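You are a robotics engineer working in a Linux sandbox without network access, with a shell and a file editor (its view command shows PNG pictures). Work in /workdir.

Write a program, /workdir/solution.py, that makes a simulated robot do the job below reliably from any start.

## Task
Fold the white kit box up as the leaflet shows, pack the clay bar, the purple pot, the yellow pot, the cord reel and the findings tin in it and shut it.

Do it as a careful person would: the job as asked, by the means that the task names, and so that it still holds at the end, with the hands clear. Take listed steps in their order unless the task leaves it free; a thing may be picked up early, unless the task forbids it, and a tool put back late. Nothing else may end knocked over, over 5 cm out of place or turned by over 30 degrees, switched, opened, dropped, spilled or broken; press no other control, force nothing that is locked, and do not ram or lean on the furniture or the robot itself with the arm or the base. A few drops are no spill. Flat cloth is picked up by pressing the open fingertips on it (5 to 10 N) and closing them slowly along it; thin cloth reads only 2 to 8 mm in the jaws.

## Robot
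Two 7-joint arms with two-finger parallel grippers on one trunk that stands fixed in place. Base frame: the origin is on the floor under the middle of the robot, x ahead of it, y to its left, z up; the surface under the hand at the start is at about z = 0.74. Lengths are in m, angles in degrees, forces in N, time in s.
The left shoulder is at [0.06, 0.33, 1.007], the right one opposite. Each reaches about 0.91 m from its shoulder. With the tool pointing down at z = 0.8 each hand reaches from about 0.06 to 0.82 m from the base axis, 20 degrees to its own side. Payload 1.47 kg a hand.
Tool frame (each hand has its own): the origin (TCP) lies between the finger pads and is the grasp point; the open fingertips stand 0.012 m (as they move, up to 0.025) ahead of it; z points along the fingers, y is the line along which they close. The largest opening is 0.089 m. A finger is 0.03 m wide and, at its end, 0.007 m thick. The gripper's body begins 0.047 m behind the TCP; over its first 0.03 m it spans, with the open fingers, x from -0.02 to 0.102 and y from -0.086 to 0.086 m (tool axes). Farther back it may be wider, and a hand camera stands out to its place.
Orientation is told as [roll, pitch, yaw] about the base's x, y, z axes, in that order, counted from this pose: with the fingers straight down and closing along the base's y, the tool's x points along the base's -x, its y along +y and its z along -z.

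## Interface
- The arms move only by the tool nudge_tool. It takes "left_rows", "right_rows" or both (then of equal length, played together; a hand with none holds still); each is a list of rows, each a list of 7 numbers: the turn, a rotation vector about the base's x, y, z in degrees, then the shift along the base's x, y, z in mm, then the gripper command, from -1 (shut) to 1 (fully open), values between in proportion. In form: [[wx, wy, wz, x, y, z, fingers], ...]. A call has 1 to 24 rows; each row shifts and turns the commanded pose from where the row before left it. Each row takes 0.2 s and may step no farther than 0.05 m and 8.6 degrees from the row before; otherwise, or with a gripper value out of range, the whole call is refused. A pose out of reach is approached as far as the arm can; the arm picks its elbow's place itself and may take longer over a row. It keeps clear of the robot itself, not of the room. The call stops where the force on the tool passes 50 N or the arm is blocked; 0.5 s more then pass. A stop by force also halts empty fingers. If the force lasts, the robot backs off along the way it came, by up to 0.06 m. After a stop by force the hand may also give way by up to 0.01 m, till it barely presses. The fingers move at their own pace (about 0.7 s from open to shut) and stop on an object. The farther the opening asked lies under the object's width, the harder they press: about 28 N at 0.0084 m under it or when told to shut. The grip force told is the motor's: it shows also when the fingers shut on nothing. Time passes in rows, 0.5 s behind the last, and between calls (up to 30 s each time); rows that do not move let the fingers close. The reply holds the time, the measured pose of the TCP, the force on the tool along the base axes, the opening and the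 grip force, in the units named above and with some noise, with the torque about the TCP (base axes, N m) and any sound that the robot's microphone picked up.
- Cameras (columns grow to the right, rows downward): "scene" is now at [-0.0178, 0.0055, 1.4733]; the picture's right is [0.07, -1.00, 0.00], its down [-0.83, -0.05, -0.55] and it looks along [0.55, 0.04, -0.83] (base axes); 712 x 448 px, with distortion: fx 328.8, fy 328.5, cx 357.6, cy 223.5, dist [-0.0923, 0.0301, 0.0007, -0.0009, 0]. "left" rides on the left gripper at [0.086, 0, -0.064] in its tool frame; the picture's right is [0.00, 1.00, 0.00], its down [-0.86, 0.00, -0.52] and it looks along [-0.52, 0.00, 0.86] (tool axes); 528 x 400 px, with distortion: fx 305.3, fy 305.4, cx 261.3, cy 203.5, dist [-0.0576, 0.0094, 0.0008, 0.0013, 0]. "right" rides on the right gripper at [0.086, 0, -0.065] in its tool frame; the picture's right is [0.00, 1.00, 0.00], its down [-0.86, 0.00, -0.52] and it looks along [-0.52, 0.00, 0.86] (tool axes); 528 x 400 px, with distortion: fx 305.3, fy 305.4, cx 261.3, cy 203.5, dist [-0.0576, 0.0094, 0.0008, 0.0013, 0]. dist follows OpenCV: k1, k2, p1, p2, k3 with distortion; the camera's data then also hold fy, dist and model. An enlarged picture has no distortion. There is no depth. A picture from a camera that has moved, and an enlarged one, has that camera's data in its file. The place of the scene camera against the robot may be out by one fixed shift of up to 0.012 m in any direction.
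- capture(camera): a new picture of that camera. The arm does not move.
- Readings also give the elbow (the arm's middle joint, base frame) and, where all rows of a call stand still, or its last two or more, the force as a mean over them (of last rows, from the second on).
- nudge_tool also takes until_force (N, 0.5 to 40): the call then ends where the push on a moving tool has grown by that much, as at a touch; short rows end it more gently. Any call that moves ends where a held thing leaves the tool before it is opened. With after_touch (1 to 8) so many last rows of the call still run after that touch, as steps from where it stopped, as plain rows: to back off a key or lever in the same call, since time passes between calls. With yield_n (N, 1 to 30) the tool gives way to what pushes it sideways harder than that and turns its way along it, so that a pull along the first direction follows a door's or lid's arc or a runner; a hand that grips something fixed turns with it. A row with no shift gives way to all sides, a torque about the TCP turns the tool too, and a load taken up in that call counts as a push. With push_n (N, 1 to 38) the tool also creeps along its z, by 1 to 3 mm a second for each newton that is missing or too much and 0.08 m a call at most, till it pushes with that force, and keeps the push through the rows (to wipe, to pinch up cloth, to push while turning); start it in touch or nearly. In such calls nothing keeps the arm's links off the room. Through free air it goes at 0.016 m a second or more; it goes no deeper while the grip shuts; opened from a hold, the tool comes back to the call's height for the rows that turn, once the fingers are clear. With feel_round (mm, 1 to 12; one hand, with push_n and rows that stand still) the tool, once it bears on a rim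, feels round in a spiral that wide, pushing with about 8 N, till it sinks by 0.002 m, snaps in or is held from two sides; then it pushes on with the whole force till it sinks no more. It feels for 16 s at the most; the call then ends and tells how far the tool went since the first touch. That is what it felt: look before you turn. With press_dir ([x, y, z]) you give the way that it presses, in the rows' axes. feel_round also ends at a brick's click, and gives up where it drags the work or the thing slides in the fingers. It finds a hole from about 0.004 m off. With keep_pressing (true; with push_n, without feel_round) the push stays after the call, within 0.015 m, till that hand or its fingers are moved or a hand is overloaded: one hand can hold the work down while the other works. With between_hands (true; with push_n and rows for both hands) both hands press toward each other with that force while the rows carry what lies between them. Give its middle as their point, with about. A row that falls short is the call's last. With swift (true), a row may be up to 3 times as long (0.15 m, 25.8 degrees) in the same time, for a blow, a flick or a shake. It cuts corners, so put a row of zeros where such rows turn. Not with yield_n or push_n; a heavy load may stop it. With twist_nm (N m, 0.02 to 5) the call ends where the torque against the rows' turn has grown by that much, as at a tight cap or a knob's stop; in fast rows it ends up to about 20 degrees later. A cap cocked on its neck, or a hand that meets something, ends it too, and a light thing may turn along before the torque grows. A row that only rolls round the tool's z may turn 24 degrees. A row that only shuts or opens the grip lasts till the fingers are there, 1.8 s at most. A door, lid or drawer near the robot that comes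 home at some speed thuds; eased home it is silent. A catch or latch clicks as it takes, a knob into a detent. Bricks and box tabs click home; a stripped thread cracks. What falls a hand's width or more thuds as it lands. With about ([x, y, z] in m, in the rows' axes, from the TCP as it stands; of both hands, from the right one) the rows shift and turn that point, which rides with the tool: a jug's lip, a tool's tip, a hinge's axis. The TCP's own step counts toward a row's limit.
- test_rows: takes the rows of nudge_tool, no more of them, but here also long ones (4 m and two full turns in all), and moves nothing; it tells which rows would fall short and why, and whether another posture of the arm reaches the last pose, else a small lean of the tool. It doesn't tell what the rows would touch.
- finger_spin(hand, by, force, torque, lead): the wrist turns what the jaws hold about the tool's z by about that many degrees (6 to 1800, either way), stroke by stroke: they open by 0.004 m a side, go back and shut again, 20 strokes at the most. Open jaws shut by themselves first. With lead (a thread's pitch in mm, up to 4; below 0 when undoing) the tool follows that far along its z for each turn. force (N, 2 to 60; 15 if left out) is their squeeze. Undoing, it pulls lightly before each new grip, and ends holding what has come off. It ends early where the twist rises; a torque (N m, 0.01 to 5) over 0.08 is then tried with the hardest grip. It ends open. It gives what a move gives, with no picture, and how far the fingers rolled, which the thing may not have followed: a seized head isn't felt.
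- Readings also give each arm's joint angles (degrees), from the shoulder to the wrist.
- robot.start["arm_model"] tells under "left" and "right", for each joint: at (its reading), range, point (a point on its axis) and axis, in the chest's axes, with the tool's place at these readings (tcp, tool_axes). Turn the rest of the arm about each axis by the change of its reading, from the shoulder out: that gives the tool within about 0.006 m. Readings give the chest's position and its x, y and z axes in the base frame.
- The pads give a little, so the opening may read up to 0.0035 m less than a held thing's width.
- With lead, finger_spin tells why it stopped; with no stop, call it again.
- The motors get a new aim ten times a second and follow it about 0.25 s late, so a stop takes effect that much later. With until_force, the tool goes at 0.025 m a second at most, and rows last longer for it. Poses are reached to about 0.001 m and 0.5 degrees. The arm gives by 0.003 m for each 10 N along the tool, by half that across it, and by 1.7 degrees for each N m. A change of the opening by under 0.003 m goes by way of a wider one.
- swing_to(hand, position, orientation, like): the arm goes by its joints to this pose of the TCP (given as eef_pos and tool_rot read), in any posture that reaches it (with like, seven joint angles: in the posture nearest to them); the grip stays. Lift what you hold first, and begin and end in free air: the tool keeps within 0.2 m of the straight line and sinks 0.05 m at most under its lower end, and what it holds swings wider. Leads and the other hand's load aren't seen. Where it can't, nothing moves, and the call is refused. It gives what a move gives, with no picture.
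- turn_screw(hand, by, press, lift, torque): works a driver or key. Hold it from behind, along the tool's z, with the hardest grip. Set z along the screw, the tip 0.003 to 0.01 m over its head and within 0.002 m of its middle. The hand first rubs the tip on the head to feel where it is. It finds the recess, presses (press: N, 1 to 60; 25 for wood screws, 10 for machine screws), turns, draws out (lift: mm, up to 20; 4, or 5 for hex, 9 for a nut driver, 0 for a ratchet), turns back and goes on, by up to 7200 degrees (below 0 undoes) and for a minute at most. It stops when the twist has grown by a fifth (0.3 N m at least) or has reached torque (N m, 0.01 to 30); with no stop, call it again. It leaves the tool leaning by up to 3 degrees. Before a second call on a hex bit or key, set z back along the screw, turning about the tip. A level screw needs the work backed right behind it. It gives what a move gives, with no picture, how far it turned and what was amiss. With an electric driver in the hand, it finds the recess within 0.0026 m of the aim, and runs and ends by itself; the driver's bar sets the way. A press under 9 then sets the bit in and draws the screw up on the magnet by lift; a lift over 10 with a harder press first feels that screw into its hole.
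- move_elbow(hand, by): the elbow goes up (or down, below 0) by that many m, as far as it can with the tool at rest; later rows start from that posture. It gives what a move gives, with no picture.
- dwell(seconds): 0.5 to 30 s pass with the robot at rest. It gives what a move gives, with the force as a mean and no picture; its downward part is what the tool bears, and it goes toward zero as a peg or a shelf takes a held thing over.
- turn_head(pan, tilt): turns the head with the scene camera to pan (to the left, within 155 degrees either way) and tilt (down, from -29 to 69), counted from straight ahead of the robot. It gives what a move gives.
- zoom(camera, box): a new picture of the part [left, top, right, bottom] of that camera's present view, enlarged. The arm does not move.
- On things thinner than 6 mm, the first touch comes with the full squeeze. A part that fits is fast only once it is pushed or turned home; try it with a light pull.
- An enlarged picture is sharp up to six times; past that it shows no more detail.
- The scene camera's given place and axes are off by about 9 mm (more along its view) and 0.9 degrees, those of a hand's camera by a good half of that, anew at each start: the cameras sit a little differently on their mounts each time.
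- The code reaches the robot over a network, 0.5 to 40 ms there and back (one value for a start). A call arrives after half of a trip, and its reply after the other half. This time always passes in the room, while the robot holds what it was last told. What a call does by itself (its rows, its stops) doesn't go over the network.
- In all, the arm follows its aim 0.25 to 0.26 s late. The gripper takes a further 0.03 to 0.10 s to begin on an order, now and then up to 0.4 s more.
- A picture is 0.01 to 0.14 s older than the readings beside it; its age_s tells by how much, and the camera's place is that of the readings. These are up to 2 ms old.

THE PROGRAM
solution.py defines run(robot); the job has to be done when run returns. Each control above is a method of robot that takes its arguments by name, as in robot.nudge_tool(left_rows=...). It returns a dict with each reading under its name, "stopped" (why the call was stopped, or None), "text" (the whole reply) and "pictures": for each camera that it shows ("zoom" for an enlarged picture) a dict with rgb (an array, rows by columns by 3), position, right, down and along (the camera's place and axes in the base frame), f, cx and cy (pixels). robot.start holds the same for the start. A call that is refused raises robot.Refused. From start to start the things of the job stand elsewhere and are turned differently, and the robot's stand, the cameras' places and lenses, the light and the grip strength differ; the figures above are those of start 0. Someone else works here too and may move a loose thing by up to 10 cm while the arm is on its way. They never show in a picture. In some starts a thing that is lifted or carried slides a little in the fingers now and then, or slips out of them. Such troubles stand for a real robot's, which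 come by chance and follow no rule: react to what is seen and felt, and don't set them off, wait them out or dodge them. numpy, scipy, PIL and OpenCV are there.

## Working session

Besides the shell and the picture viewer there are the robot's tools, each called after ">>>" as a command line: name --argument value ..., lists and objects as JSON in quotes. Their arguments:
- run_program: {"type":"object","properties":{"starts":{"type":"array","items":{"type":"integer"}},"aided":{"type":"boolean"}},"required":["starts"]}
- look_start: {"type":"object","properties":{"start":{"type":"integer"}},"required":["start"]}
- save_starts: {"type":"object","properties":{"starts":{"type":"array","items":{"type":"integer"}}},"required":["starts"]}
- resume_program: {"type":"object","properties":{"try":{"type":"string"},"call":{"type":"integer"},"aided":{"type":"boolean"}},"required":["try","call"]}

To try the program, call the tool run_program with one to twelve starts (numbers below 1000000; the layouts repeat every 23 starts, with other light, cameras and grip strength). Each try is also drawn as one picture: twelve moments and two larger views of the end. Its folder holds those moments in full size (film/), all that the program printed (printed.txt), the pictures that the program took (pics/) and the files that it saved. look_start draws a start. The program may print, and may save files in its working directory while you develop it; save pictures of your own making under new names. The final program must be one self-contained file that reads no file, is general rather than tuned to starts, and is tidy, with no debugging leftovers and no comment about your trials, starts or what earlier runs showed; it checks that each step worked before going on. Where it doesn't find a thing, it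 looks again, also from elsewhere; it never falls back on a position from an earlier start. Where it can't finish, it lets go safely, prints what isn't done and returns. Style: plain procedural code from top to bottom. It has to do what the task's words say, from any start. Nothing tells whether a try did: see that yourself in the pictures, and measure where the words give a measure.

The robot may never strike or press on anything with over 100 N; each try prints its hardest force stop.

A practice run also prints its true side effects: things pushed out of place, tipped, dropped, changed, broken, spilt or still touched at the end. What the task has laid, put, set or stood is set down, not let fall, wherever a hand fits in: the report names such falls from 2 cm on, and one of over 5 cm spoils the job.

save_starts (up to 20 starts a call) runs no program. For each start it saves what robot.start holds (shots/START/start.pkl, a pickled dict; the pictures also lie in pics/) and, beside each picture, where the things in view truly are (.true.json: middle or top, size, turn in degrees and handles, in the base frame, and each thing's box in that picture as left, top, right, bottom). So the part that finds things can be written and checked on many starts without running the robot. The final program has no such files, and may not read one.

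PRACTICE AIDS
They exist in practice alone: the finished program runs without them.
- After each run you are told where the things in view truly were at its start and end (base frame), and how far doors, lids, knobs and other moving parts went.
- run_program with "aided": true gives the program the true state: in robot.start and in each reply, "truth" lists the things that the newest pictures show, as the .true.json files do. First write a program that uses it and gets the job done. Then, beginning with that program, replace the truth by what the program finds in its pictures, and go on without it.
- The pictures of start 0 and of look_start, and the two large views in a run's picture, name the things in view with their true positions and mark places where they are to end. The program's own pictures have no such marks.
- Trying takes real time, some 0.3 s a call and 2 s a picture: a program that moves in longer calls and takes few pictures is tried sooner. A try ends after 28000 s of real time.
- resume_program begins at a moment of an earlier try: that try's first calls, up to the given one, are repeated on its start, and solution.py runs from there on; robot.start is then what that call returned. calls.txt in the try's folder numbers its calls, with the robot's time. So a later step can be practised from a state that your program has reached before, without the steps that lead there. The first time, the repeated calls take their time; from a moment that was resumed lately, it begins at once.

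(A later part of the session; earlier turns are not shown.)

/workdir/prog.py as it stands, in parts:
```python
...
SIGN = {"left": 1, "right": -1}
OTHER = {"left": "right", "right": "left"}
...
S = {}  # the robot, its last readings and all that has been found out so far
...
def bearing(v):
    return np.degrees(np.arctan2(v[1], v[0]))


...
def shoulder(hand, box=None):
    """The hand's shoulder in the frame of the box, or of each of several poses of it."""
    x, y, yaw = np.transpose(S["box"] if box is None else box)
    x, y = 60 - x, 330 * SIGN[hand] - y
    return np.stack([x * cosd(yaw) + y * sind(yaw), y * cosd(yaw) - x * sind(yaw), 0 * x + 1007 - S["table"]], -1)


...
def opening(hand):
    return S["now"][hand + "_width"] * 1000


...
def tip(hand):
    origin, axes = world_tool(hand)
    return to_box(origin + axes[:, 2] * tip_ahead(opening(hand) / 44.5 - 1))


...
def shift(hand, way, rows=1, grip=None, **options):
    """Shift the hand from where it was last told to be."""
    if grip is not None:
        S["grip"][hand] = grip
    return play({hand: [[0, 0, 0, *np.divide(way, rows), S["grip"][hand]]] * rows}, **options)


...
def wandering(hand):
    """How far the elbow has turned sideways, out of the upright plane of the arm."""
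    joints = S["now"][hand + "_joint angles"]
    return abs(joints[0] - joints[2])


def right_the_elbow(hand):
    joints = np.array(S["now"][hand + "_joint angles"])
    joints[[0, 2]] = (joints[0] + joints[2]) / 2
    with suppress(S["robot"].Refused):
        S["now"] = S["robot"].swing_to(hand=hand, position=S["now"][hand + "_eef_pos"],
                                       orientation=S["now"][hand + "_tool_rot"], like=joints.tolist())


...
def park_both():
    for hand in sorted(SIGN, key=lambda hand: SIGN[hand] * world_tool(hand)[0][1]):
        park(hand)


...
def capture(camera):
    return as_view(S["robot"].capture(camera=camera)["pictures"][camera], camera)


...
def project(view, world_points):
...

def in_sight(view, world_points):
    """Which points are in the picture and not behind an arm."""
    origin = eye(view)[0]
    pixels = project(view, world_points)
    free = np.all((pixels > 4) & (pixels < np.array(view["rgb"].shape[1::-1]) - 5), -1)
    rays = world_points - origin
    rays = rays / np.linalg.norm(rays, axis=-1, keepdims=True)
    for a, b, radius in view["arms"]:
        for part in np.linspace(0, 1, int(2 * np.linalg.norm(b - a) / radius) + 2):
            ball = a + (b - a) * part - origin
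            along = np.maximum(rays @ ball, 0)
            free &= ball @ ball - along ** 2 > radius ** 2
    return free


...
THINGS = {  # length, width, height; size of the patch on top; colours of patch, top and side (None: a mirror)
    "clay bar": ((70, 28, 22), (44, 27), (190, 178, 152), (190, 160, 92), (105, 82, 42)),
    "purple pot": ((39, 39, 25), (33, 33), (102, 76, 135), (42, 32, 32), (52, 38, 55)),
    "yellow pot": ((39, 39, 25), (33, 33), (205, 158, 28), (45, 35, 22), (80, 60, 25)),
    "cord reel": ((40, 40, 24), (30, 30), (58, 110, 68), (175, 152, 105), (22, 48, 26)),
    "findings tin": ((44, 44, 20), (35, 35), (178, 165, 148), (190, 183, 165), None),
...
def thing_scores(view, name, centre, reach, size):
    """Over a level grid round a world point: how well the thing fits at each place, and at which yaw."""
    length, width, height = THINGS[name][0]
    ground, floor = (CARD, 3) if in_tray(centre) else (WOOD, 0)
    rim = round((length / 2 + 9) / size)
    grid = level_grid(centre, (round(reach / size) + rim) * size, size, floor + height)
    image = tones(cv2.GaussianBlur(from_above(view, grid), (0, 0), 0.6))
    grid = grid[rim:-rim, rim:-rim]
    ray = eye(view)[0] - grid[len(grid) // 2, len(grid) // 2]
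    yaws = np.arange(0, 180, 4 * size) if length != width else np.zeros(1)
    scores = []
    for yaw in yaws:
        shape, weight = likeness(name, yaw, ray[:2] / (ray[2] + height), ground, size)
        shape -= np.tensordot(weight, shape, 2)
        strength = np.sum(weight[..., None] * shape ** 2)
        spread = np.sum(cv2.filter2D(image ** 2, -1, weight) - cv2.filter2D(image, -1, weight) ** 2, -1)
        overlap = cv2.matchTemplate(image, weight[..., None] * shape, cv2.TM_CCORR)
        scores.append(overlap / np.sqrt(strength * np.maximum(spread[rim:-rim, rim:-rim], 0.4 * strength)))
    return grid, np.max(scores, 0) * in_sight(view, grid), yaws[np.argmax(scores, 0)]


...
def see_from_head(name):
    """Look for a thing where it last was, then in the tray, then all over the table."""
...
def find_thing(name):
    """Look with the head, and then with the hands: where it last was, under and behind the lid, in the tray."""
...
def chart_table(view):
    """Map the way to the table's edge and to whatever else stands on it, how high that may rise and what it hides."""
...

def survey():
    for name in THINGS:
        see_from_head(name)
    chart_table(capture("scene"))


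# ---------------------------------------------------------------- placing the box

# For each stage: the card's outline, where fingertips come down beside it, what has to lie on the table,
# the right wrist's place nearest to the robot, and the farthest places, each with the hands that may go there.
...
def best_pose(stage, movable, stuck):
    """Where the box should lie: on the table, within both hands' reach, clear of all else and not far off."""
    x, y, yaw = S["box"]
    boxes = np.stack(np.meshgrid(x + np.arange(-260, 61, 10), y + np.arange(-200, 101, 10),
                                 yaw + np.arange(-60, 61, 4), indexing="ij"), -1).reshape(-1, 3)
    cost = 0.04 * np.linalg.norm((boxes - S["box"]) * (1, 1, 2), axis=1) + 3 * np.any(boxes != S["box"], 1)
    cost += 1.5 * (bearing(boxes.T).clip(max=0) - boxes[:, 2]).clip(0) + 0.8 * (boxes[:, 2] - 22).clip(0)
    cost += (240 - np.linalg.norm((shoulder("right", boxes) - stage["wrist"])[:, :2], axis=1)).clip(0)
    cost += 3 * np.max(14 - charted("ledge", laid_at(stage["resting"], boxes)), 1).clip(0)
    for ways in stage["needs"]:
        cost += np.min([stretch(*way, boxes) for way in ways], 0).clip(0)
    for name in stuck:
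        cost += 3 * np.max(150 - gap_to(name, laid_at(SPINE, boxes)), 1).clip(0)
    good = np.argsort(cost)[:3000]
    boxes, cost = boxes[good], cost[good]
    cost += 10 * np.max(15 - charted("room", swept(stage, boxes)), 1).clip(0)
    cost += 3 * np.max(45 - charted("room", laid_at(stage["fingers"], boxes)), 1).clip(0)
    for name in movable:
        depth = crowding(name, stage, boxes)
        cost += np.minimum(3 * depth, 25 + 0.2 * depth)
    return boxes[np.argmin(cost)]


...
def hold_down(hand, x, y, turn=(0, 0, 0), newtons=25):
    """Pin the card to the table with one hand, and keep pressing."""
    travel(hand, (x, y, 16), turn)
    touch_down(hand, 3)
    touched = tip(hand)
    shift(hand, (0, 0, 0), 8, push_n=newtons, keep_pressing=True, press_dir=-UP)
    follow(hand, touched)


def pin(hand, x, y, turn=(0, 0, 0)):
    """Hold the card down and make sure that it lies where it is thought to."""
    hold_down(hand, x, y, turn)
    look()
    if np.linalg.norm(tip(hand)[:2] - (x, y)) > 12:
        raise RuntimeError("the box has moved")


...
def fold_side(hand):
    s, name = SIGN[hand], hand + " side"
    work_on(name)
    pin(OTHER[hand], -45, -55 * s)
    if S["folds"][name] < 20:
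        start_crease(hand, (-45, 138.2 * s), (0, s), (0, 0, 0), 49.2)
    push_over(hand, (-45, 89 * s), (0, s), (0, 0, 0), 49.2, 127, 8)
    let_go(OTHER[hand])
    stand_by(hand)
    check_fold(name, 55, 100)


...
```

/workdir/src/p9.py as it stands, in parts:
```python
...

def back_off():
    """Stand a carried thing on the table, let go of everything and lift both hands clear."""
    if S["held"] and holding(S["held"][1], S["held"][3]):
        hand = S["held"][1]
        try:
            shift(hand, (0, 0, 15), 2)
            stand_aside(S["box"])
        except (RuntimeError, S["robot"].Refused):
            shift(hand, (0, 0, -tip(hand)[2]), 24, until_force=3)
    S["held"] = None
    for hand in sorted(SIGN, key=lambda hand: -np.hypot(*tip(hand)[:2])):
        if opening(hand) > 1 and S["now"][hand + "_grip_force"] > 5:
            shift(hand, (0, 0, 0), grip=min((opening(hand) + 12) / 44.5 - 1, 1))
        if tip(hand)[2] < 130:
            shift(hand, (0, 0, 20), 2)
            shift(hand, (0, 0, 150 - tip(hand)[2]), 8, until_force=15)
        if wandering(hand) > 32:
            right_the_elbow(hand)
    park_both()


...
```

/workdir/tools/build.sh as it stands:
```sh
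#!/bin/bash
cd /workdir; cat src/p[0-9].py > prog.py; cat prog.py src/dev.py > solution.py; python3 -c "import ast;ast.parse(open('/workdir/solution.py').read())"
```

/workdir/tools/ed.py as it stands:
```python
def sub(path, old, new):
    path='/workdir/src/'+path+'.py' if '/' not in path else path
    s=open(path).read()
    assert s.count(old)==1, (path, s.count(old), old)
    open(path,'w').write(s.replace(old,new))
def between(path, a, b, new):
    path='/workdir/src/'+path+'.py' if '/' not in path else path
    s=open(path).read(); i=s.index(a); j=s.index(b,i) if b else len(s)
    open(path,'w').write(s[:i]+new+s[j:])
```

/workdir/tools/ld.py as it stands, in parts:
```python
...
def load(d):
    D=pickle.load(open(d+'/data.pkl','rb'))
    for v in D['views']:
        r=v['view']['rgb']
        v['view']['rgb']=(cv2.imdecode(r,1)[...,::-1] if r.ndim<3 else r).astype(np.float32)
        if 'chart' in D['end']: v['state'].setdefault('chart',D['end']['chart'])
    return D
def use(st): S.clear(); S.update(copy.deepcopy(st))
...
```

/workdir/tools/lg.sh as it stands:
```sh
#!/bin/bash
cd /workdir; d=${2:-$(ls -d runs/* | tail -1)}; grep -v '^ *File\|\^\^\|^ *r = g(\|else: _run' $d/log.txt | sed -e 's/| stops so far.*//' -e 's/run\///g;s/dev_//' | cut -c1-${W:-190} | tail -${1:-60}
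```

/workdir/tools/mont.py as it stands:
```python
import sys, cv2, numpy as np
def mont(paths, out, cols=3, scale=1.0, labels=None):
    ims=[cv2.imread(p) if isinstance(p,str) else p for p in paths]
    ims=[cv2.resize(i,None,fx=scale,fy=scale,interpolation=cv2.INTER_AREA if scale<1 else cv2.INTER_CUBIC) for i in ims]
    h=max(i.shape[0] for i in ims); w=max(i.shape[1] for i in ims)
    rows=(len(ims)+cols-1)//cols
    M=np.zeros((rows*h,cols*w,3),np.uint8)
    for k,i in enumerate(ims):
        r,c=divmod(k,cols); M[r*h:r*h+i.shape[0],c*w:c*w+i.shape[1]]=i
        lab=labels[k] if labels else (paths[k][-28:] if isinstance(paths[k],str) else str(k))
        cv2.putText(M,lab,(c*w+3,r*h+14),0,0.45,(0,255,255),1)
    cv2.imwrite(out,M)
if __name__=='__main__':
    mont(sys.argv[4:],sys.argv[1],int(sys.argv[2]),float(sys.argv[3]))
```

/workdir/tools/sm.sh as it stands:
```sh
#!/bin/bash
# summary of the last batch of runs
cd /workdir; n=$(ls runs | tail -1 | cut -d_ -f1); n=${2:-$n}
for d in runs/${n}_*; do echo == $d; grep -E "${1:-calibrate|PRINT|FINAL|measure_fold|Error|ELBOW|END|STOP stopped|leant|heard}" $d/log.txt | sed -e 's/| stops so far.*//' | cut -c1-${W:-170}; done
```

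View /tmp/ch.png

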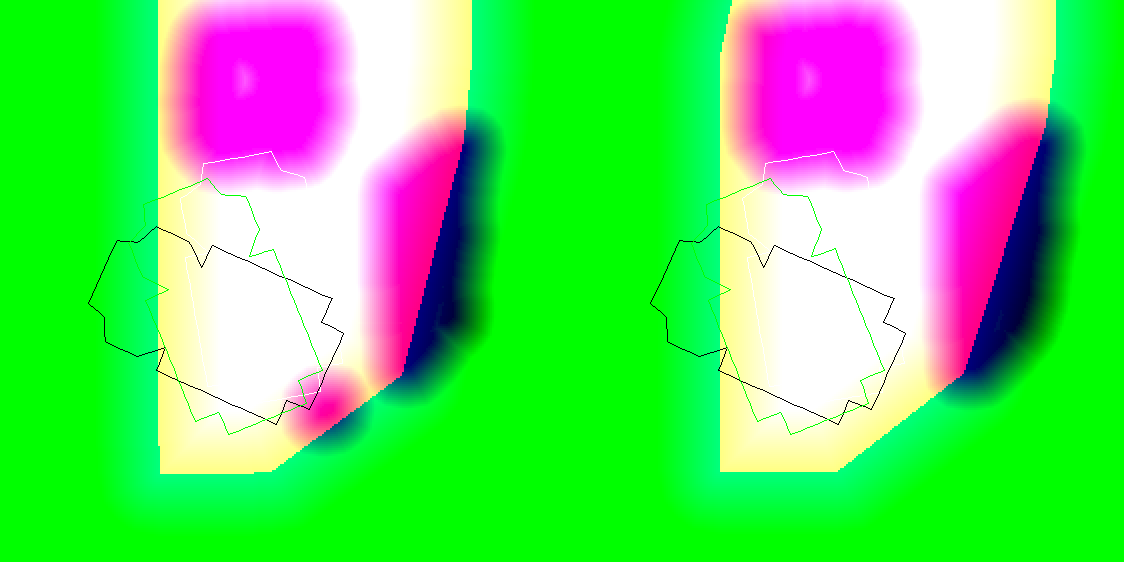

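```bash
cd /workdir; for d in 085_start91 084_start31 084_start44; do W=200 tools/lg.sh 3000 runs/$d | sed -n '/>> survey/,/>> fold_side/p' | tr '\n' ';' | cut -c1-900; echo; done
cat > /tmp/t2.py <<'EOF'
exec(open('/workdir/tools/ld.py').read())
ims=[]
for d in ('runs/085_start91','runs/084_start31','runs/084_start44'):
    D=load(d)
    n=sorted(D['marks'])[3]
    v=[v for v in D['views'] if v['n']<=n and v['view']['rgb'].shape[:2]==(448,712) and v['view']['focus'][0]<400][-1]
    use(v['state']); im=v['view']['rgb'].astype(np.uint8)[:,:,::-1].copy()
    T={}
    for w in D['views']: 
        for k,t in w['truth'].items(): T.setdefault(k,t)
    for name in THINGS:
        p=np.array(T[name]['centre'])*1000+(0,0,11); px=project(v['view'],p[None])[0]
        ok=in_sight(v['view'],p[None])[0]
        cv2.circle(im,tuple(px.astype(int).tolist()),13,(0,255,0) if ok else (0,0,255),1)
    ims.append(im)
cv2.imwrite('/tmp/a.png',np.vstack([np.hstack(ims[:2]),np.hstack([ims[2],ims[2]*0])]))
EOF
python3 /tmp/t2.py
```

```text
>> survey at call 40; spot clay bar 0.92; spot clay bar 0.95; spot clay bar 0.93; see_thing clay bar err[1. -0.7 0. ]; spot purple pot 0.91; spot purple pot 0.89; spot purple pot 0.88; see_thing purple pot err[1.8 -0.9 0. ]; spot yellow pot 0.81; spot yellow pot 0.95; spot yellow pot 0.94; see_thing yellow pot err[0.8 0.1 0. ]; spot cord reel 0.91; spot cord reel 0.89; spot cord reel 0.86; see_thing cord reel err[0.2 -0.9 0. ]; spot findings tin 0.60; spot findings tin 0.62; see_thing findings tin unseen;>> fold_side left at call 51;

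>> survey at call 37; spot clay bar 0.90; spot clay bar 0.95; spot clay bar 0.93; see_thing clay bar err[-1.9 0.2 -0.4]; spot purple pot 0.88; spot purple pot 0.89; spot purple pot 0.87; see_thing purple pot err[-2.3 -0.6 0. ]; spot yellow pot 0.83; spot yellow pot 0.95; spot yellow pot 0.94; see_thing yellow pot err[-1.1 0. 0. ]; spot cord reel 0.88; spot cord reel 0.89; spot cord reel 0.86; see_thing cord reel err[-1.3 0.2 0. ]; spot findings tin 0.88; spot findings tin 0.88; spot findings tin 0.86; see_thing findings tin err[-0.3 0.4 0. ];>> fold_side left at call 48;

>> survey at call 39; spot clay bar 0.94; spot clay bar 0.95; spot clay bar 0.94; see_thing clay bar err[-1.9 -1.3 0.6]; spot purple pot 0.88; spot purple pot 0.89; spot purple pot 0.87; see_thing purple pot err[-0.7 -3.1 0. ]; spot yellow pot 0.77; spot yellow pot 0.96; spot yellow pot 0.94; see_thing yellow pot err[-1.1 -1.3 0. ]; spot cord reel 0.84; spot cord reel 0.86; spot cord reel 0.82; see_thing cord reel err[-2.1 -0.9 0. ]; spot findings tin 0.88; spot findings tin 0.86; spot findings tin 0.84; see_thing findings tin err[-1.9 0.1 0. ];>> fold_side left at call 50;
```

View /tmp/a.png

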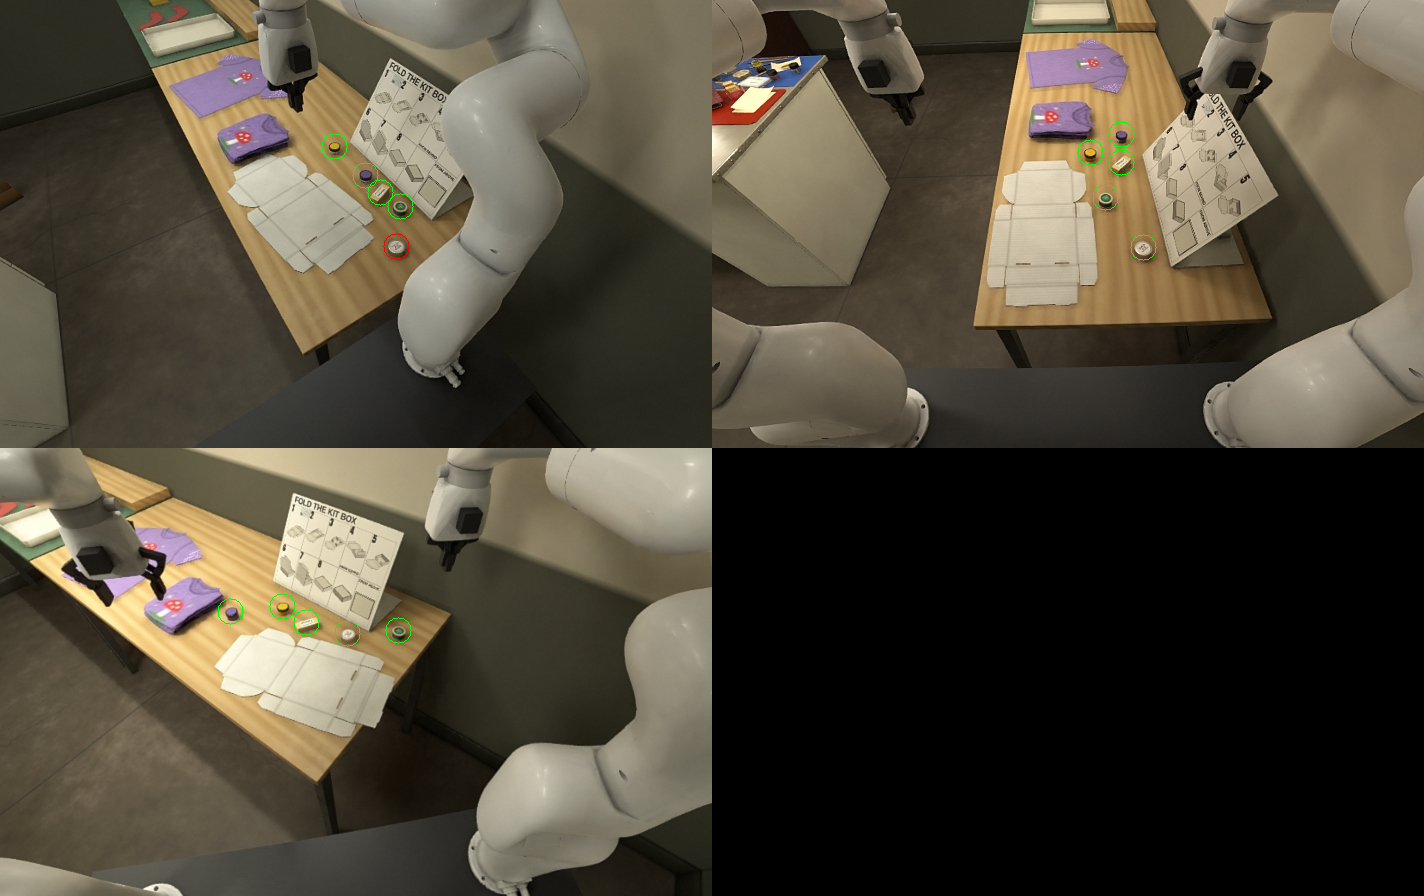

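```bash
cd /workdir; cat > /tmp/e2.py <<'EOF'
exec(open('tools/ed.py').read())
sub('p2', '''def in_sight(view, world_points):
    """Which points are in the picture and not behind an arm."""''', '''def in_sight(view, world_points, bulk=1.0):
    """Which points are in the picture and not behind an arm. With less bulk the arms are taken to be slimmer."""''')
sub('p2', "along ** 2 > radius ** 2", "along ** 2 > (bulk * radius) ** 2")
sub('p3', "np.max(scores, 0) * in_sight(view, grid), yaws", "np.max(scores, 0) * in_sight(view, grid, 0.75), yaws")
sub('p3', '''def survey():
    for name in THINGS:
        see_from_head(name)
    chart_table(capture("scene"))
''', '''def survey():
    """Find the things and chart the table. A thing that only a hand's camera finds must not count as clutter."""
    missing = [name for name in THINGS if not see_from_head(name)]
    chart_table(capture("scene"))
    for name in missing:
        with suppress(RuntimeError):
            find_thing(name)
            chart_table(capture("scene"))
''')
sub('p4', '''    cost += 1.5 * (bearing(boxes.T).clip(max=0) - boxes[:, 2]).clip(0) + 0.8 * (boxes[:, 2] - 22).clip(0)
''', '''    cost += 1.5 * (bearing(boxes.T).clip(max=0) - boxes[:, 2]).clip(0)
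    cost += 0.8 * (boxes[:, 2] - 22).clip(0) + 8 * (boxes[:, 2] - 46).clip(0)  # turned farther, the arms would cross
''')
sub('p5', '''    touched = tip(hand)
    shift(hand, (0, 0, 0), 8, push_n''', '''    touched = tip(hand)
    shift(hand, (0, 0, -3))
    shift(hand, (0, 0, 0), 8, push_n''')
sub('p5', '''    pin(OTHER[hand], -45, -55 * s)
    if S["folds"][name] < 20:''', '''    crossed = shoulder(hand)[1] * s < -150
    pin(OTHER[hand], -45, -55 * s, (0, 10 * crossed, 0))
    if S["folds"][name] < 20:''')
between('p9', '''    for hand in sorted(SIGN, key=lambda hand: -np.hypot(*tip(hand)[:2])):''', '''    park_both()
''', '''    for hand in sorted(SIGN, key=lambda hand: -np.hypot(*tip(hand)[:2])):
        with suppress(RuntimeError):  # one arm may be in the other's way until that one has risen too
            lift_clear(hand)
''')
sub('p9', '''def back_off():''', '''def lift_clear(hand):
    if opening(hand) > 1 and S["now"][hand + "_grip_force"] > 5:
        shift(hand, (0, 0, 0), grip=min((opening(hand) + 12) / 44.5 - 1, 1))
    if tip(hand)[2] < 130:
        shift(hand, (0, 0, 20), 2)
        shift(hand, (0, 0, 150 - tip(hand)[2]), 8, until_force=15)
    if wandering(hand) > 32:
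        right_the_elbow(hand)


def back_off():''')
EOF
python3 /tmp/e2.py && tools/build.sh; awk 'length>120' prog.py; cat tools/ed.py; sed -n 1,40p src/p9.py
```

```text
def sub(path, old, new):
    path='/workdir/src/'+path+'.py' if '/' not in path else path
    s=open(path).read()
    assert s.count(old)==1, (path, s.count(old), old)
    open(path,'w').write(s.replace(old,new))
def between(path, a, b, new):
    path='/workdir/src/'+path+'.py' if '/' not in path else path
    s=open(path).read(); i=s.index(a); j=s.index(b,i) if b else len(s)
    open(path,'w').write(s[:i]+new+s[j:])


# ---------------------------------------------------------------- the job

def lift_clear(hand):
    if opening(hand) > 1 and S["now"][hand + "_grip_force"] > 5:
        shift(hand, (0, 0, 0), grip=min((opening(hand) + 12) / 44.5 - 1, 1))
    if tip(hand)[2] < 130:
        shift(hand, (0, 0, 20), 2)
        shift(hand, (0, 0, 150 - tip(hand)[2]), 8, until_force=15)
    if wandering(hand) > 32:
        right_the_elbow(hand)


def back_off():
    """Stand a carried thing on the table, let go of everything and lift both hands clear."""
    if S["held"] and holding(S["held"][1], S["held"][3]):
        hand = S["held"][1]
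        try:
            shift(hand, (0, 0, 15), 2)
            stand_aside(S["box"])
        except (RuntimeError, S["robot"].Refused):
            shift(hand, (0, 0, -tip(hand)[2]), 24, until_force=3)
    S["held"] = None
    for hand in sorted(SIGN, key=lambda hand: -np.hypot(*tip(hand)[:2])):
        with suppress(RuntimeError):  # one arm may be in the other's way until that one has risen too
            lift_clear(hand)
    park_both()


def recover():
    """After a trouble: back off, see how things stand, and bring the box back if it has been moved."""
    back_off()
    if "chart" not in S:
        return
    view = look()
    if S["panel"] not in (None, "front", "flap", "lid"):
        measure_fold(view, S["panel"], np.arange(0, 131, 1.5), family(S["panel"]))
    if S["stage"] and S["placed"] is not None and np.linalg.norm((S["box"] - S["placed"]) * (1, 1, 3)) > 45:
        place_box(S["stage"])
```

```bash
cd /workdir; W=200 tools/sm.sh 'ELBOW|PRINT|END|lid_gap|best_pose|plan_draw|leant|FINAL' 085 | grep -v '^[0-9]* \[.*ELBOW-3[45]' | sed -n '1,/085_start91/p'
```

```text
== runs/085_start23
 best_pose [541.5 69.1 -6.4] -> [541.5 69.1 1.6] stuck []
PRINT Trouble in fold_side: stopped in row 3 (left hand): the force on the tool passed its limit at 50 N (the readings are from after the stop); the commanded pose is now the measured one
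 best_pose [558.1 65.2 -0.1] -> [398.1 65.2 -0.1] stuck []
 lid_gap 0
PRINT The box is folded, packed and shut.
END real 1621 elbow -349.5
FINAL FW89 WT87 IW92 RF90 LF90 RS90 LS90 BW88 RB90 LB90 LID95 LW94 RW90 FL85
== runs/085_start24
 best_pose [454.8 24.1 -3. ] -> [454.8 24.1 1. ] stuck []
 best_pose [465.6 25.1 -1. ] -> [405.6 -4.9 7. ] stuck []
PRINT Trouble in pack: the findings tin has moved
 lid_gap 0
PRINT The box is folded, packed and shut.
END real 1629 elbow -370.40000000000003
FINAL RF90 RS90 LF90 FW89 WT87 LS90 IW92 RB90 LB90 BW88 RW90 LID95 LW95 FL85
== runs/085_start25
 best_pose [464.9 29.9 33.5] -> [464.9 29.9 21.5] stuck []
 best_pose [477.1 27.7 20. ] -> [367.1 37.7 12. ] stuck []
 lid_gap 0
PRINT The box is folded, packed and shut.
END real 1668 elbow -362.3
FINAL LS90 LB90 BW88 LF90 LW94 FW89 LID95 RF90 RS90 IW92 WT87 RB90 RW91 FL85
== runs/085_start26
 best_pose [496. 12.9 4.4] -> [506. 12.9 8.4] stuck []
PRINT Trouble in fold_ears: stopped in row 4 (left hand): the force on the tool passed its limit at 50 N (the readings are from after the stop); the commanded pose is now the measured one
 best_pose [523.2 5.2 6.9] -> [403.2 -4.8 6.9] stuck []
 lid_gap 0
PRINT The box is folded, packed and shut.
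END real 1588 elbow -340.3
FINAL LS90 FW89 LF90 WT87 IW92 BW88 LB90 RS90 RF90 RB90 LID95 LW95 RW91 FL85
== runs/085_start91
```

```bash
cd /workdir; W=200 tools/sm.sh 'ELBOW|leant' 085 | sed -n '1,/085_start91/p'; W=200 tools/lg.sh 3000 runs/085_start24 | grep -B8 -A22 'PRINT Trouble in pack' | grep -v '^ spot\|^ fit_box'
```

```text
== runs/085_start23
367 [779] park/cross_to/move: R[122.4 -368.6 338.3] f[-0.9 -0.9 0.2] w48 ELBOW-350 J[112.3, -5.8, -105.1] 
== runs/085_start24
== runs/085_start25
2 [2] attempt/raise_arms/move: R[447.8 -283.9 370.2] f[-0.6 0.2 -0.5] ELBOW-356 J[26.1, -16.1, -15.8] 
== runs/085_start26
== runs/085_start91
 see_thing findings tin err[0. 0.7 0. ]
 plan_grip findings tin gap21 ('right', 48, 0, 44)
 plan_grip findings tin gap21 ('right', 48, 0, 44)
378 [805] pick_up/cross_to/move: R[-20.6 -182.6 53.7] f[0.1 0.1 -0.6] w60 
379 [806] pack/pick_up/pause: 
 see_thing findings tin unseen
PRINT Trouble in pack: the findings tin has moved
381 [807] recover/back_off/shift: R[-20.5 -181.4 75.5] f[0.2 0.9 -0.7] w60 
382 [810] recover/back_off/shift: R[-21.7 -181.3 151. ] f[-0.1 -0.2 -0.1] w60 
383 [812] recover/back_off/right_the_elbow: R[-21.5 -181.3 151.5] f[0.3 0.3 0. ] w60 
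384 [815] park/cross_to/move: R[71.6 -305.6 338.7] f[-0.2 0.5 0.4] w60 
 measure_fold back 39 fit0.19 true None
 see_thing clay bar err[-0.1 0.1 -1.8]
 see_thing purple pot err[-0.4 -0.3 0. ]
 see_thing yellow pot err[0.9 -0.2 0. ]
 see_thing cord reel err[0.7 -0.1 0. ]
 see_thing findings tin unseen
```

>>> run_program --starts '[114,28,29,33,36]' --aided true

```text
start 114: the program ran to its end; ended at 983 s after 441 calls; force stops 0; side effects: none; picture: runs/086_start114/film.png
truly, at the start (base frame, m): white kit box middle [0.534, -0.288, 0.741], turned -80.0 degrees; clay bar middle [0.487, -0.502, 0.751], turned 112.0 degrees; white kit box inside top [0.535, -0.288, 0.743], turned -80.0 degrees; purple pot middle [0.569, -0.508, 0.752], turned -101.0 degrees; yellow pot middle [0.737, -0.496, 0.752], turned -105.0 degrees; cord reel middle [0.408, -0.516, 0.752], turned -180.0 degrees; findings tin middle [0.308, -0.424, 0.75], turned 94.0 degrees; white kit box left side middle [0.514, -0.176, 0.741], turned to 0.0 degrees (shut 90.0, open 0.0); white kit box right front ear middle [0.452, -0.417, 0.741], turned to -0.0 degrees (shut 90.0, open 0.0); white kit box left front ear middle [0.413, -0.193, 0.741], turned to -0.0 degrees (shut 90.0, open 0.0); white kit box inner wall middle [0.379, -0.314, 0.741], turned to 0.0 degrees (shut 90.0, open 0.0); white kit box left back ear middle [0.614, -0.159, 0.741], turned to 0.0 degrees (shut 90.0, open 0.0); white kit box wall top middle [0.406, -0.31, 0.741], turned to -0.0 degrees (shut 90.0, open 0.0); leaflet middle [0.542, -0.665, 0.873], turned -179.0 degrees; white kit box front wall middle [0.434, -0.305, 0.741], turned to -0.0 degrees (shut 90.0, open 0.0); white kit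 box right side middle [0.553, -0.4, 0.741], turned to 0.0 degrees (shut 90.0, open 0.0)
truly, at the end (base frame, m): white kit box middle [0.42, -0.236, 0.741], turned -73.0 degrees; findings tin middle [0.397, -0.28, 0.753], turned -172.0 degrees; leaflet middle [0.542, -0.665, 0.873], turned -179.0 degrees; white kit box left back ear middle [0.472, -0.155, 0.766], turned to 89.4 degrees (shut 90.0, open 0.0); white kit box left lid wing middle [0.4, -0.155, 0.769], turned to 95.2 degrees (shut 90.0, open 0.0); white kit box left side middle [0.393, -0.151, 0.766], turned to 89.7 degrees (shut 90.0, open 0.0); white kit box back wall middle [0.494, -0.213, 0.766], turned to 87.6 degrees (shut 90.0, open 0.0); white kit box lid middle [0.427, -0.234, 0.787], turned to 94.9 degrees (shut 90.0, open 0.0); white kit box left front ear middle [0.332, -0.2, 0.766], turned to 89.6 degrees (shut 90.0, open 0.0); white kit box right side middle [0.446, -0.321, 0.766], turned to 89.7 degrees (shut 90.0, open 0.0); white kit box right lid wing middle [0.449, -0.315, 0.768], turned to 90.2 degrees (shut 90.0, open 0.0); white kit box wall top middle [0.35, -0.258, 0.791], turned to 86.6 degrees (shut 90.0, open 0.0); white kit box lid flap middle [0.358, -0.255, 0.764], turned to 84.8 degrees (shut 90.0, open 0.0); white kit box inner wall middle [0.353, -0.256, 0.767], turned to 92.6 degrees (shut 90.0, open 0.0); white kit box front wall middle [0.346, -0.258, 0.766], turned to 89.4 degrees (shut 90.0, open 0.0)
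truly, parts that move: white kit box left side turns from 90 (shut) to 0 (open) degrees: 0 at the start, 0 to 125 on the way, 89.7 at the end; white kit box right front ear turns from 90 (shut) to 0 (open) degrees: -0 at the start, -0 to 161.3 on the way, 89.6 at the end; white kit box left front ear turns from 90 (shut) to 0 (open) degrees: -0 at the start, -0 to 164.9 on the way, 89.6 at the end; white kit box inner wall turns from 90 (shut) to 0 (open) degrees: 0 at the start, 0 to 110.7 on the way, 92.6 at the end; white kit box left back ear turns from 90 (shut) to 0 (open) degrees: 0 at the start, 0 to 164.8 on the way, 89.4 at the end; white kit box wall top turns from 90 (shut) to 0 (open) degrees: -0 at the start, -0 to 88.8 on the way, 86.6 at the end; white kit box front wall turns from 90 (shut) to 0 (open) degrees: -0 at the start, -0.1 to 90.1 on the way, 89.4 at the end; white kit box right side turns from 90 (shut) to 0 (open) degrees: 0 at the start, 0 to 123.8 on the way, 89.7 at the end
The box is folded, packed and shut.

start 28: the program ran to its end; ended at 925 s after 416 calls; force stops 0; side effects: none; picture: runs/086_start28/film.png
truly, at the start (base frame, m): white kit box middle [0.504, 0.029, 0.741], turned -65.0 degrees; clay bar middle [0.64, -0.169, 0.751], turned 149.0 degrees; white kit box inside top [0.506, 0.03, 0.743], turned -65.0 degrees; purple pot middle [0.737, -0.129, 0.752], turned 156.0 degrees; yellow pot middle [0.778, -0.2, 0.752], turned -33.0 degrees; cord reel middle [0.544, -0.164, 0.752], turned 174.0 degrees; findings tin middle [0.404, -0.207, 0.75], turned 77.0 degrees; leaflet middle [0.626, -0.36, 0.873], turned 179.0 degrees; white kit box left side middle [0.456, 0.132, 0.741], turned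 to 0.0 degrees (shut 90.0, open 0.0); white kit box front wall middle [0.413, -0.014, 0.741], turned to -0.0 degrees (shut 90.0, open 0.0); white kit box left front ear middle [0.364, 0.089, 0.741], turned to -0.0 degrees (shut 90.0, open 0.0); white kit box wall top middle [0.387, -0.025, 0.741], turned to -0.0 degrees (shut 90.0, open 0.0); white kit box right front ear middle [0.46, -0.117, 0.741], turned to -0.0 degrees (shut 90.0, open 0.0); white kit box back wall middle [0.596, 0.072, 0.741], turned to -0.0 degrees (shut 90.0, open 0.0); white kit box inner wall middle [0.363, -0.037, 0.741], turned to -0.0 degrees (shut 90.0, open 0.0); white kit box left back ear middle [0.548, 0.175, 0.741], turned to 0.0 degrees (shut 90.0, open 0.0)
truly, at the end (base frame, m): white kit box middle [0.417, -0.003, 0.741], turned -79.0 degrees; leaflet middle [0.626, -0.36, 0.873], turned 179.0 degrees; white kit box left side middle [0.4, 0.084, 0.766], turned to 89.7 degrees (shut 90.0, open 0.0); white kit box left lid wing middle [0.406, 0.08, 0.768], turned to 92.1 degrees (shut 90.0, open 0.0); white kit box left back ear middle [0.477, 0.071, 0.766], turned to 89.5 degrees (shut 90.0, open 0.0); white kit box right side middle [0.434, -0.091, 0.766], turned to 89.7 degrees (shut 90.0, open 0.0); white kit box right lid wing middle [0.437, -0.085, 0.768], turned to 90.8 degrees (shut 90.0, open 0.0); white kit box left front ear middle [0.333, 0.042, 0.766], turned to 89.6 degrees (shut 90.0, open 0.0); white kit box lid middle [0.424, -0.002, 0.787], turned to 95.0 degrees (shut 90.0, open 0.0); white kit box right back ear middle [0.501, -0.05, 0.766], turned to 89.5 degrees (shut 90.0, open 0.0); white kit box back wall middle [0.493, 0.011, 0.766], turned to 87.6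 degrees (shut 90.0, open 0.0); white kit box wall top middle [0.344, -0.017, 0.791], turned to 86.7 degrees (shut 90.0, open 0.0); white kit box inner wall middle [0.348, -0.017, 0.767], turned to 92.4 degrees (shut 90.0, open 0.0); white kit box lid flap middle [0.353, -0.016, 0.764], turned to 84.7 degrees (shut 90.0, open 0.0); white kit box front wall middle [0.341, -0.018, 0.766], turned to 89.4 degrees (shut 90.0, open 0.0)
truly, parts that move: white kit box left side turns from 90 (shut) to 0 (open) degrees: 0 at the start, 0 to 129.1 on the way, 89.7 at the end; white kit box front wall turns from 90 (shut) to 0 (open) degrees: -0 at the start, -0.1 to 90.6 on the way, 89.4 at the end; white kit box left front ear turns from 90 (shut) to 0 (open) degrees: -0 at the start, -0 to 164 on the way, 89.6 at the end; white kit box wall top turns from 90 (shut) to 0 (open) degrees: -0 at the start, -0 to 89 on the way, 86.7 at the end; white kit box right front ear turns from 90 (shut) to 0 (open) degrees: -0 at the start, -0 to 160.6 on the way, 89.6 at the end; white kit box back wall turns from 90 (shut) to 0 (open) degrees: -0 at the start, -0.1 to 90.5 on the way, 87.6 at the end; white kit box inner wall turns from 90 (shut) to 0 (open) degrees: -0 at the start, -0 to 110.4 on the way, 92.4 at the end; white kit box left back ear turns from 90 (shut) to 0 (open) degrees: 0 at the start, 0 to 163.5 on the way, 89.5 at the end
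The box is folded, packed and shut.

start 29: the program ran to its end; ended at 926 s after 418 calls; force stops 0; side effects: none; picture: runs/086_start29/film.png
truly, at the start (base frame, m): white kit box middle [0.456, 0.035, 0.741], turned -101.0 degrees; clay bar middle [0.597, -0.191, 0.751], turned -48.0 degrees; white kit box inside top [0.458, 0.035, 0.743], turned -101.0 degrees; purple pot middle [0.827, -0.186, 0.752], turned 140.0 degrees; yellow pot middle [0.753, -0.167, 0.752], turned 13.0 degrees; cord reel middle [0.511, -0.202, 0.752], turned -79.0 degrees; findings tin middle [0.39, -0.157, 0.75], turned -155.0 degrees; white kit box left side middle [0.478, 0.146, 0.741], turned to 0.0 degrees (shut 90.0, open 0.0); white kit box left front ear middle [0.378, 0.166, 0.741], turned to -0.0 degrees (shut 90.0, open 0.0); white kit box front wall middle [0.357, 0.054, 0.741], turned to -0.0 degrees (shut 90.0, open 0.0); white kit box left back ear middle [0.577, 0.127, 0.741], turned to 0.0 degrees (shut 90.0, open 0.0); white kit box wall top middle [0.329, 0.06, 0.741], turned to -0.0 degrees (shut 90.0, open 0.0); white kit box back wall middle [0.556, 0.015, 0.741], turned to -0.0 degrees (shut 90.0, open 0.0); white kit box inner wall middle [0.303, 0.065, 0.741], turned to 0.0 degrees (shut 90.0, open 0.0); white kit box right side middle [0.434, -0.077, 0.741], turned to 0.0 degrees (shut 90.0, open 0.0); white kit box right front ear middle [0.334, -0.057, 0.741], turned to -0.0 degrees (shut 90.0, open 0.0)
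truly, at the end (base frame, m): white kit box middle [0.412, 0.027, 0.741], turned -84.0 degrees; white kit box left side middle [0.403, 0.116, 0.766], turned to 89.7 degrees (shut 90.0, open 0.0); white kit box left lid wing middle [0.408, 0.11, 0.768], turned to 95.3 degrees (shut 90.0, open 0.0); leaflet middle [0.622, -0.361, 0.873], turned 180.0 degrees; white kit box right side middle [0.421, -0.061, 0.766], turned to 89.7 degrees (shut 90.0, open 0.0); white kit box right lid wing middle [0.425, -0.056, 0.768], turned to 90.3 degrees (shut 90.0, open 0.0); white kit box left back ear middle [0.479, 0.096, 0.766], turned to 89.5 degrees (shut 90.0, open 0.0); white kit box left front ear middle [0.333, 0.079, 0.766], turned to 89.6 degrees (shut 90.0, open 0.0); white kit box right back ear middle [0.491, -0.027, 0.766], turned to 89.5 degrees (shut 90.0, open 0.0); white kit box lid middle [0.419, 0.028, 0.787], turned to 95.0 degrees (shut 90.0, open 0.0); white kit box wall top middle [0.339, 0.02, 0.791], turned to 87.2 degrees (shut 90.0, open 0.0); white kit box right front ear middle [0.345, -0.04, 0.766], turned to 89.6 degrees (shut 90.0, open 0.0); white kit box back wall middle [0.489, 0.035, 0.766], turned to 87.6 degrees (shut 90.0, open 0.0); white kit box inner wall middle [0.342, 0.02, 0.767], turned to 92.0 degrees (shut 90.0, open 0.0); white kit box lid flap middle [0.347, 0.021, 0.764], turned to 84.7 degrees (shut 90.0, open 0.0); white kit box front wall middle [0.335, 0.019, 0.766], turned to 89.4 degrees (shut 90.0, open 0.0)
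truly, parts that move: white kit box left side turns from 90 (shut) to 0 (open) degrees: 0 at the start, 0 to 125 on the way, 89.7 at the end; white kit box left front ear turns from 90 (shut) to 0 (open) degrees: -0 at the start, -0 to 160.7 on the way, 89.6 at the end; white kit box front wall turns from 90 (shut) to 0 (open) degrees: -0 at the start, -0.1 to 90.6 on the way, 89.4 at the end; white kit box left back ear turns from 90 (shut) to 0 (open) degrees: 0 at the start, 0 to 161.7 on the way, 89.5 at the end; white kit box wall top turns from 90 (shut) to 0 (open) degrees: -0 at the start, -0 to 89.4 on the way, 87.2 at the end; white kit box back wall turns from 90 (shut) to 0 (open) degrees: -0 at the start, -0.1 to 90.5 on the way, 87.6 at the end; white kit box inner wall turns from 90 (shut) to 0 (open) degrees: 0 at the start, 0 to 110.4 on the way, 92 at the end; white kit box right side turns from 90 (shut) to 0 (open) degrees: 0 at the start, 0 to 126 on the way, 89.7 at the end
The box is folded, packed and shut.

start 33: the program ran to its end; ended at 934 s after 419 calls; force stops 0; side effects: none; picture: runs/086_start33/film.png
truly, at the start (base frame, m): white kit box middle [0.495, 0.039, 0.741], turned -66.0 degrees; clay bar middle [0.304, -0.134, 0.751], turned 91.0 degrees; white kit box inside top [0.497, 0.04, 0.743], turned -66.0 degrees; purple pot middle [0.595, -0.192, 0.752], turned -65.0 degrees; yellow pot middle [0.706, -0.153, 0.752], turned 86.0 degrees; cord reel middle [0.793, -0.164, 0.752], turned -32.0 degrees; findings tin middle [0.389, -0.2, 0.75], turned 150.0 degrees; leaflet middle [0.584, -0.366, 0.873], turned -180.0 degrees; white kit box left front ear middle [0.355, 0.1, 0.741], turned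 to -0.0 degrees (shut 90.0, open 0.0); white kit box left side middle [0.448, 0.142, 0.741], turned to 0.0 degrees (shut 90.0, open 0.0); white kit box front wall middle [0.403, -0.003, 0.741], turned to -0.0 degrees (shut 90.0, open 0.0); white kit box wall top middle [0.378, -0.015, 0.741], turned to -0.0 degrees (shut 90.0, open 0.0); white kit box inner wall middle [0.353, -0.026, 0.741], turned to -0.0 degrees (shut 90.0, open 0.0); white kit box left back ear middle [0.54, 0.184, 0.741], turned to 0.0 degrees (shut 90.0, open 0.0); white kit box right front ear middle [0.449, -0.107, 0.741], turned to -0.0 degrees (shut 90.0, open 0.0); white kit box back wall middle [0.587, 0.081, 0.741], turned to -0.0 degrees (shut 90.0, open 0.0)
truly, at the end (base frame, m): white kit box middle [0.41, 0.007, 0.741], turned -81.0 degrees; clay bar middle [0.459, 0.017, 0.754], turned 100.0 degrees; white kit box inside top [0.411, 0.008, 0.743], turned -81.0 degrees; findings tin middle [0.38, -0.034, 0.753], turned 101.0 degrees; leaflet middle [0.584, -0.366, 0.873], turned -180.0 degrees; white kit box left side middle [0.395, 0.095, 0.766], turned to 89.7 degrees (shut 90.0, open 0.0); white kit box left lid wing middle [0.401, 0.09, 0.768], turned to 93.8 degrees (shut 90.0, open 0.0); white kit box left back ear middle [0.472, 0.08, 0.766], turned to 89.5 degrees (shut 90.0, open 0.0); white kit box right side middle [0.424, -0.081, 0.766], turned to 89.7 degrees (shut 90.0, open 0.0); white kit box right lid wing middle [0.428, -0.075, 0.768], turned to 90.7 degrees (shut 90.0, open 0.0); white kit box left front ear middle [0.328, 0.055, 0.766], turned to 89.6 degrees (shut 90.0, open 0.0); white kit box lid middle [0.417, 0.009, 0.787], turned to 95.0 degrees (shut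 90.0, open 0.0); white kit box right back ear middle [0.492, -0.042, 0.766], turned to 89.5 degrees (shut 90.0, open 0.0); white kit box back wall middle [0.486, 0.02, 0.766], turned to 87.6 degrees (shut 90.0, open 0.0); white kit box wall top middle [0.337, -0.004, 0.791], turned to 87.1 degrees (shut 90.0, open 0.0); white kit box inner wall middle [0.341, -0.004, 0.767], turned to 92.0 degrees (shut 90.0, open 0.0)
truly, parts that move: white kit box left front ear turns from 90 (shut) to 0 (open) degrees: -0 at the start, -0 to 164.4 on the way, 89.6 at the end; white kit box left side turns from 90 (shut) to 0 (open) degrees: 0 at the start, 0 to 124.8 on the way, 89.7 at the end; white kit box front wall turns from 90 (shut) to 0 (open) degrees: -0 at the start, -0 to 90.6 on the way, 89.4 at the end; white kit box wall top turns from 90 (shut) to 0 (open) degrees: -0 at the start, -0 to 89.3 on the way, 87.1 at the end; white kit box inner wall turns from 90 (shut) to 0 (open) degrees: -0 at the start, -0 to 110.5 on the way, 92 at the end; white kit box left back ear turns from 90 (shut) to 0 (open) degrees: 0 at the start, 0 to 165.4 on the way, 89.5 at the end; white kit box right front ear turns from 90 (shut) to 0 (open) degrees: -0 at the start, -0 to 159.6 on the way, 89.6 at the end; white kit box back wall turns from 90 (shut) to 0 (open) degrees: -0 at the start, -0.1 to 90.5 on the way, 87.6 at the end
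The box is folded, packed and shut.

start 36: the program ran to its end; ended at 987 s after 438 calls; force stops 1, the hardest at 50 N; side effects: none; picture: runs/086_start36/film.png
truly, at the start (base frame, m): white kit box middle [0.514, 0.043, 0.741], turned -54.0 degrees; clay bar middle [0.542, -0.198, 0.751], turned -65.0 degrees; white kit box inside top [0.515, 0.044, 0.743], turned -54.0 degrees; purple pot middle [0.788, -0.009, 0.752], turned -32.0 degrees; yellow pot middle [0.823, -0.22, 0.752], turned 95.0 degrees; cord reel middle [0.45, -0.181, 0.752], turned 2.0 degrees; findings tin middle [0.37, -0.172, 0.75], turned -128.0 degrees; white kit box left side middle [0.448, 0.135, 0.741], turned to 0.0 degrees (shut 90.0, open 0.0); white kit box left front ear middle [0.365, 0.075, 0.741], turned to -0.0 degrees (shut 90.0, open 0.0); white kit box left back ear middle [0.53, 0.194, 0.741], turned to 0.0 degrees (shut 90.0, open 0.0); white kit box front wall middle [0.432, -0.016, 0.741], turned to -0.0 degrees (shut 90.0, open 0.0); leaflet middle [0.656, -0.364, 0.873], turned 180.0 degrees; white kit box back wall middle [0.596, 0.102, 0.741], turned to -0.0 degrees (shut 90.0, open 0.0); white kit box wall top middle [0.409, -0.033, 0.741], turned to -0.0 degrees (shut 90.0, open 0.0); white kit box inner wall middle [0.387, -0.049, 0.741], turned to -0.0 degrees (shut 90.0, open 0.0); white kit box right side middle [0.58, -0.05, 0.741], turned to 0.0 degrees (shut 90.0, open 0.0)
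truly, at the end (base frame, m): white kit box middle [0.417, 0.029, 0.741], turned -85.0 degrees; purple pot middle [0.432, 0.067, 0.755], turned -35.0 degrees; white kit box left side middle [0.409, 0.118, 0.766], turned to 89.7 degrees (shut 90.0, open 0.0); white kit box left lid wing middle [0.415, 0.113, 0.768], turned to 91.8 degrees (shut 90.0, open 0.0); white kit box right side middle [0.424, -0.06, 0.766], turned to 89.7 degrees (shut 90.0, open 0.0); white kit box right lid wing middle [0.429, -0.055, 0.768], turned to 90.7 degrees (shut 90.0, open 0.0); white kit box left back ear middle [0.485, 0.097, 0.766], turned to 89.5 degrees (shut 90.0, open 0.0); white kit box left front ear middle [0.339, 0.082, 0.766], turned to 89.6 degrees (shut 90.0, open 0.0); white kit box right back ear middle [0.495, -0.026, 0.766], turned to 89.5 degrees (shut 90.0, open 0.0); leaflet middle [0.656, -0.364, 0.873], turned 180.0 degrees; white kit box lid middle [0.424, 0.03, 0.787], turned to 95.0 degrees (shut 90.0, open 0.0); white kit box right front ear middle [0.349, -0.037, 0.766], turned to 89.6 degrees (shut 90.0, open 0.0); white kit box wall top middle [0.344, 0.023, 0.791], turned to 86.9 degrees (shut 90.0, open 0.0); white kit box inner wall middle [0.347, 0.023, 0.767], turned to 92.3 degrees (shut 90.0, open 0.0); white kit box lid flap middle [0.352, 0.023, 0.764], turned to 84.7 degrees (shut 90.0, open 0.0); white kit box front wall middle [0.34, 0.023, 0.766], turned to 89.4 degrees (shut 90.0, open 0.0)
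truly, parts that move: white kit box left side turns from 90 (shut) to 0 (open) degrees: 0 at the start, 0 to 124.4 on the way, 89.7 at the end; white kit box left front ear turns from 90 (shut) to 0 (open) degrees: -0 at the start, -0 to 162.8 on the way, 89.6 at the end; white kit box left back ear turns from 90 (shut) to 0 (open) degrees: 0 at the start, 0 to 166.3 on the way, 89.5 at the end; white kit box front wall turns from 90 (shut) to 0 (open) degrees: -0 at the start, -0.1 to 90.6 on the way, 89.4 at the end; white kit box back wall turns from 90 (shut) to 0 (open) degrees: -0 at the start, -0.1 to 90.5 on the way, 87.6 at the end; white kit box wall top turns from 90 (shut) to 0 (open) degrees: -0 at the start, -0 to 89.3 on the way, 86.9 at the end; white kit box inner wall turns from 90 (shut) to 0 (open) degrees: -0 at the start, -0 to 110.6 on the way, 92.3 at the end; white kit box right side turns from 90 (shut) to 0 (open) degrees: 0 at the start, 0 to 127 on the way, 89.7 at the end
Trouble in raise_front: stopped in row 15 (right hand): the force on the tool passed its limit at 50 N (the readings are from after the stop); the commanded pose is now the measured one
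Trouble in pack: the cord reel has moved
The box is folded, packed and shut.
```

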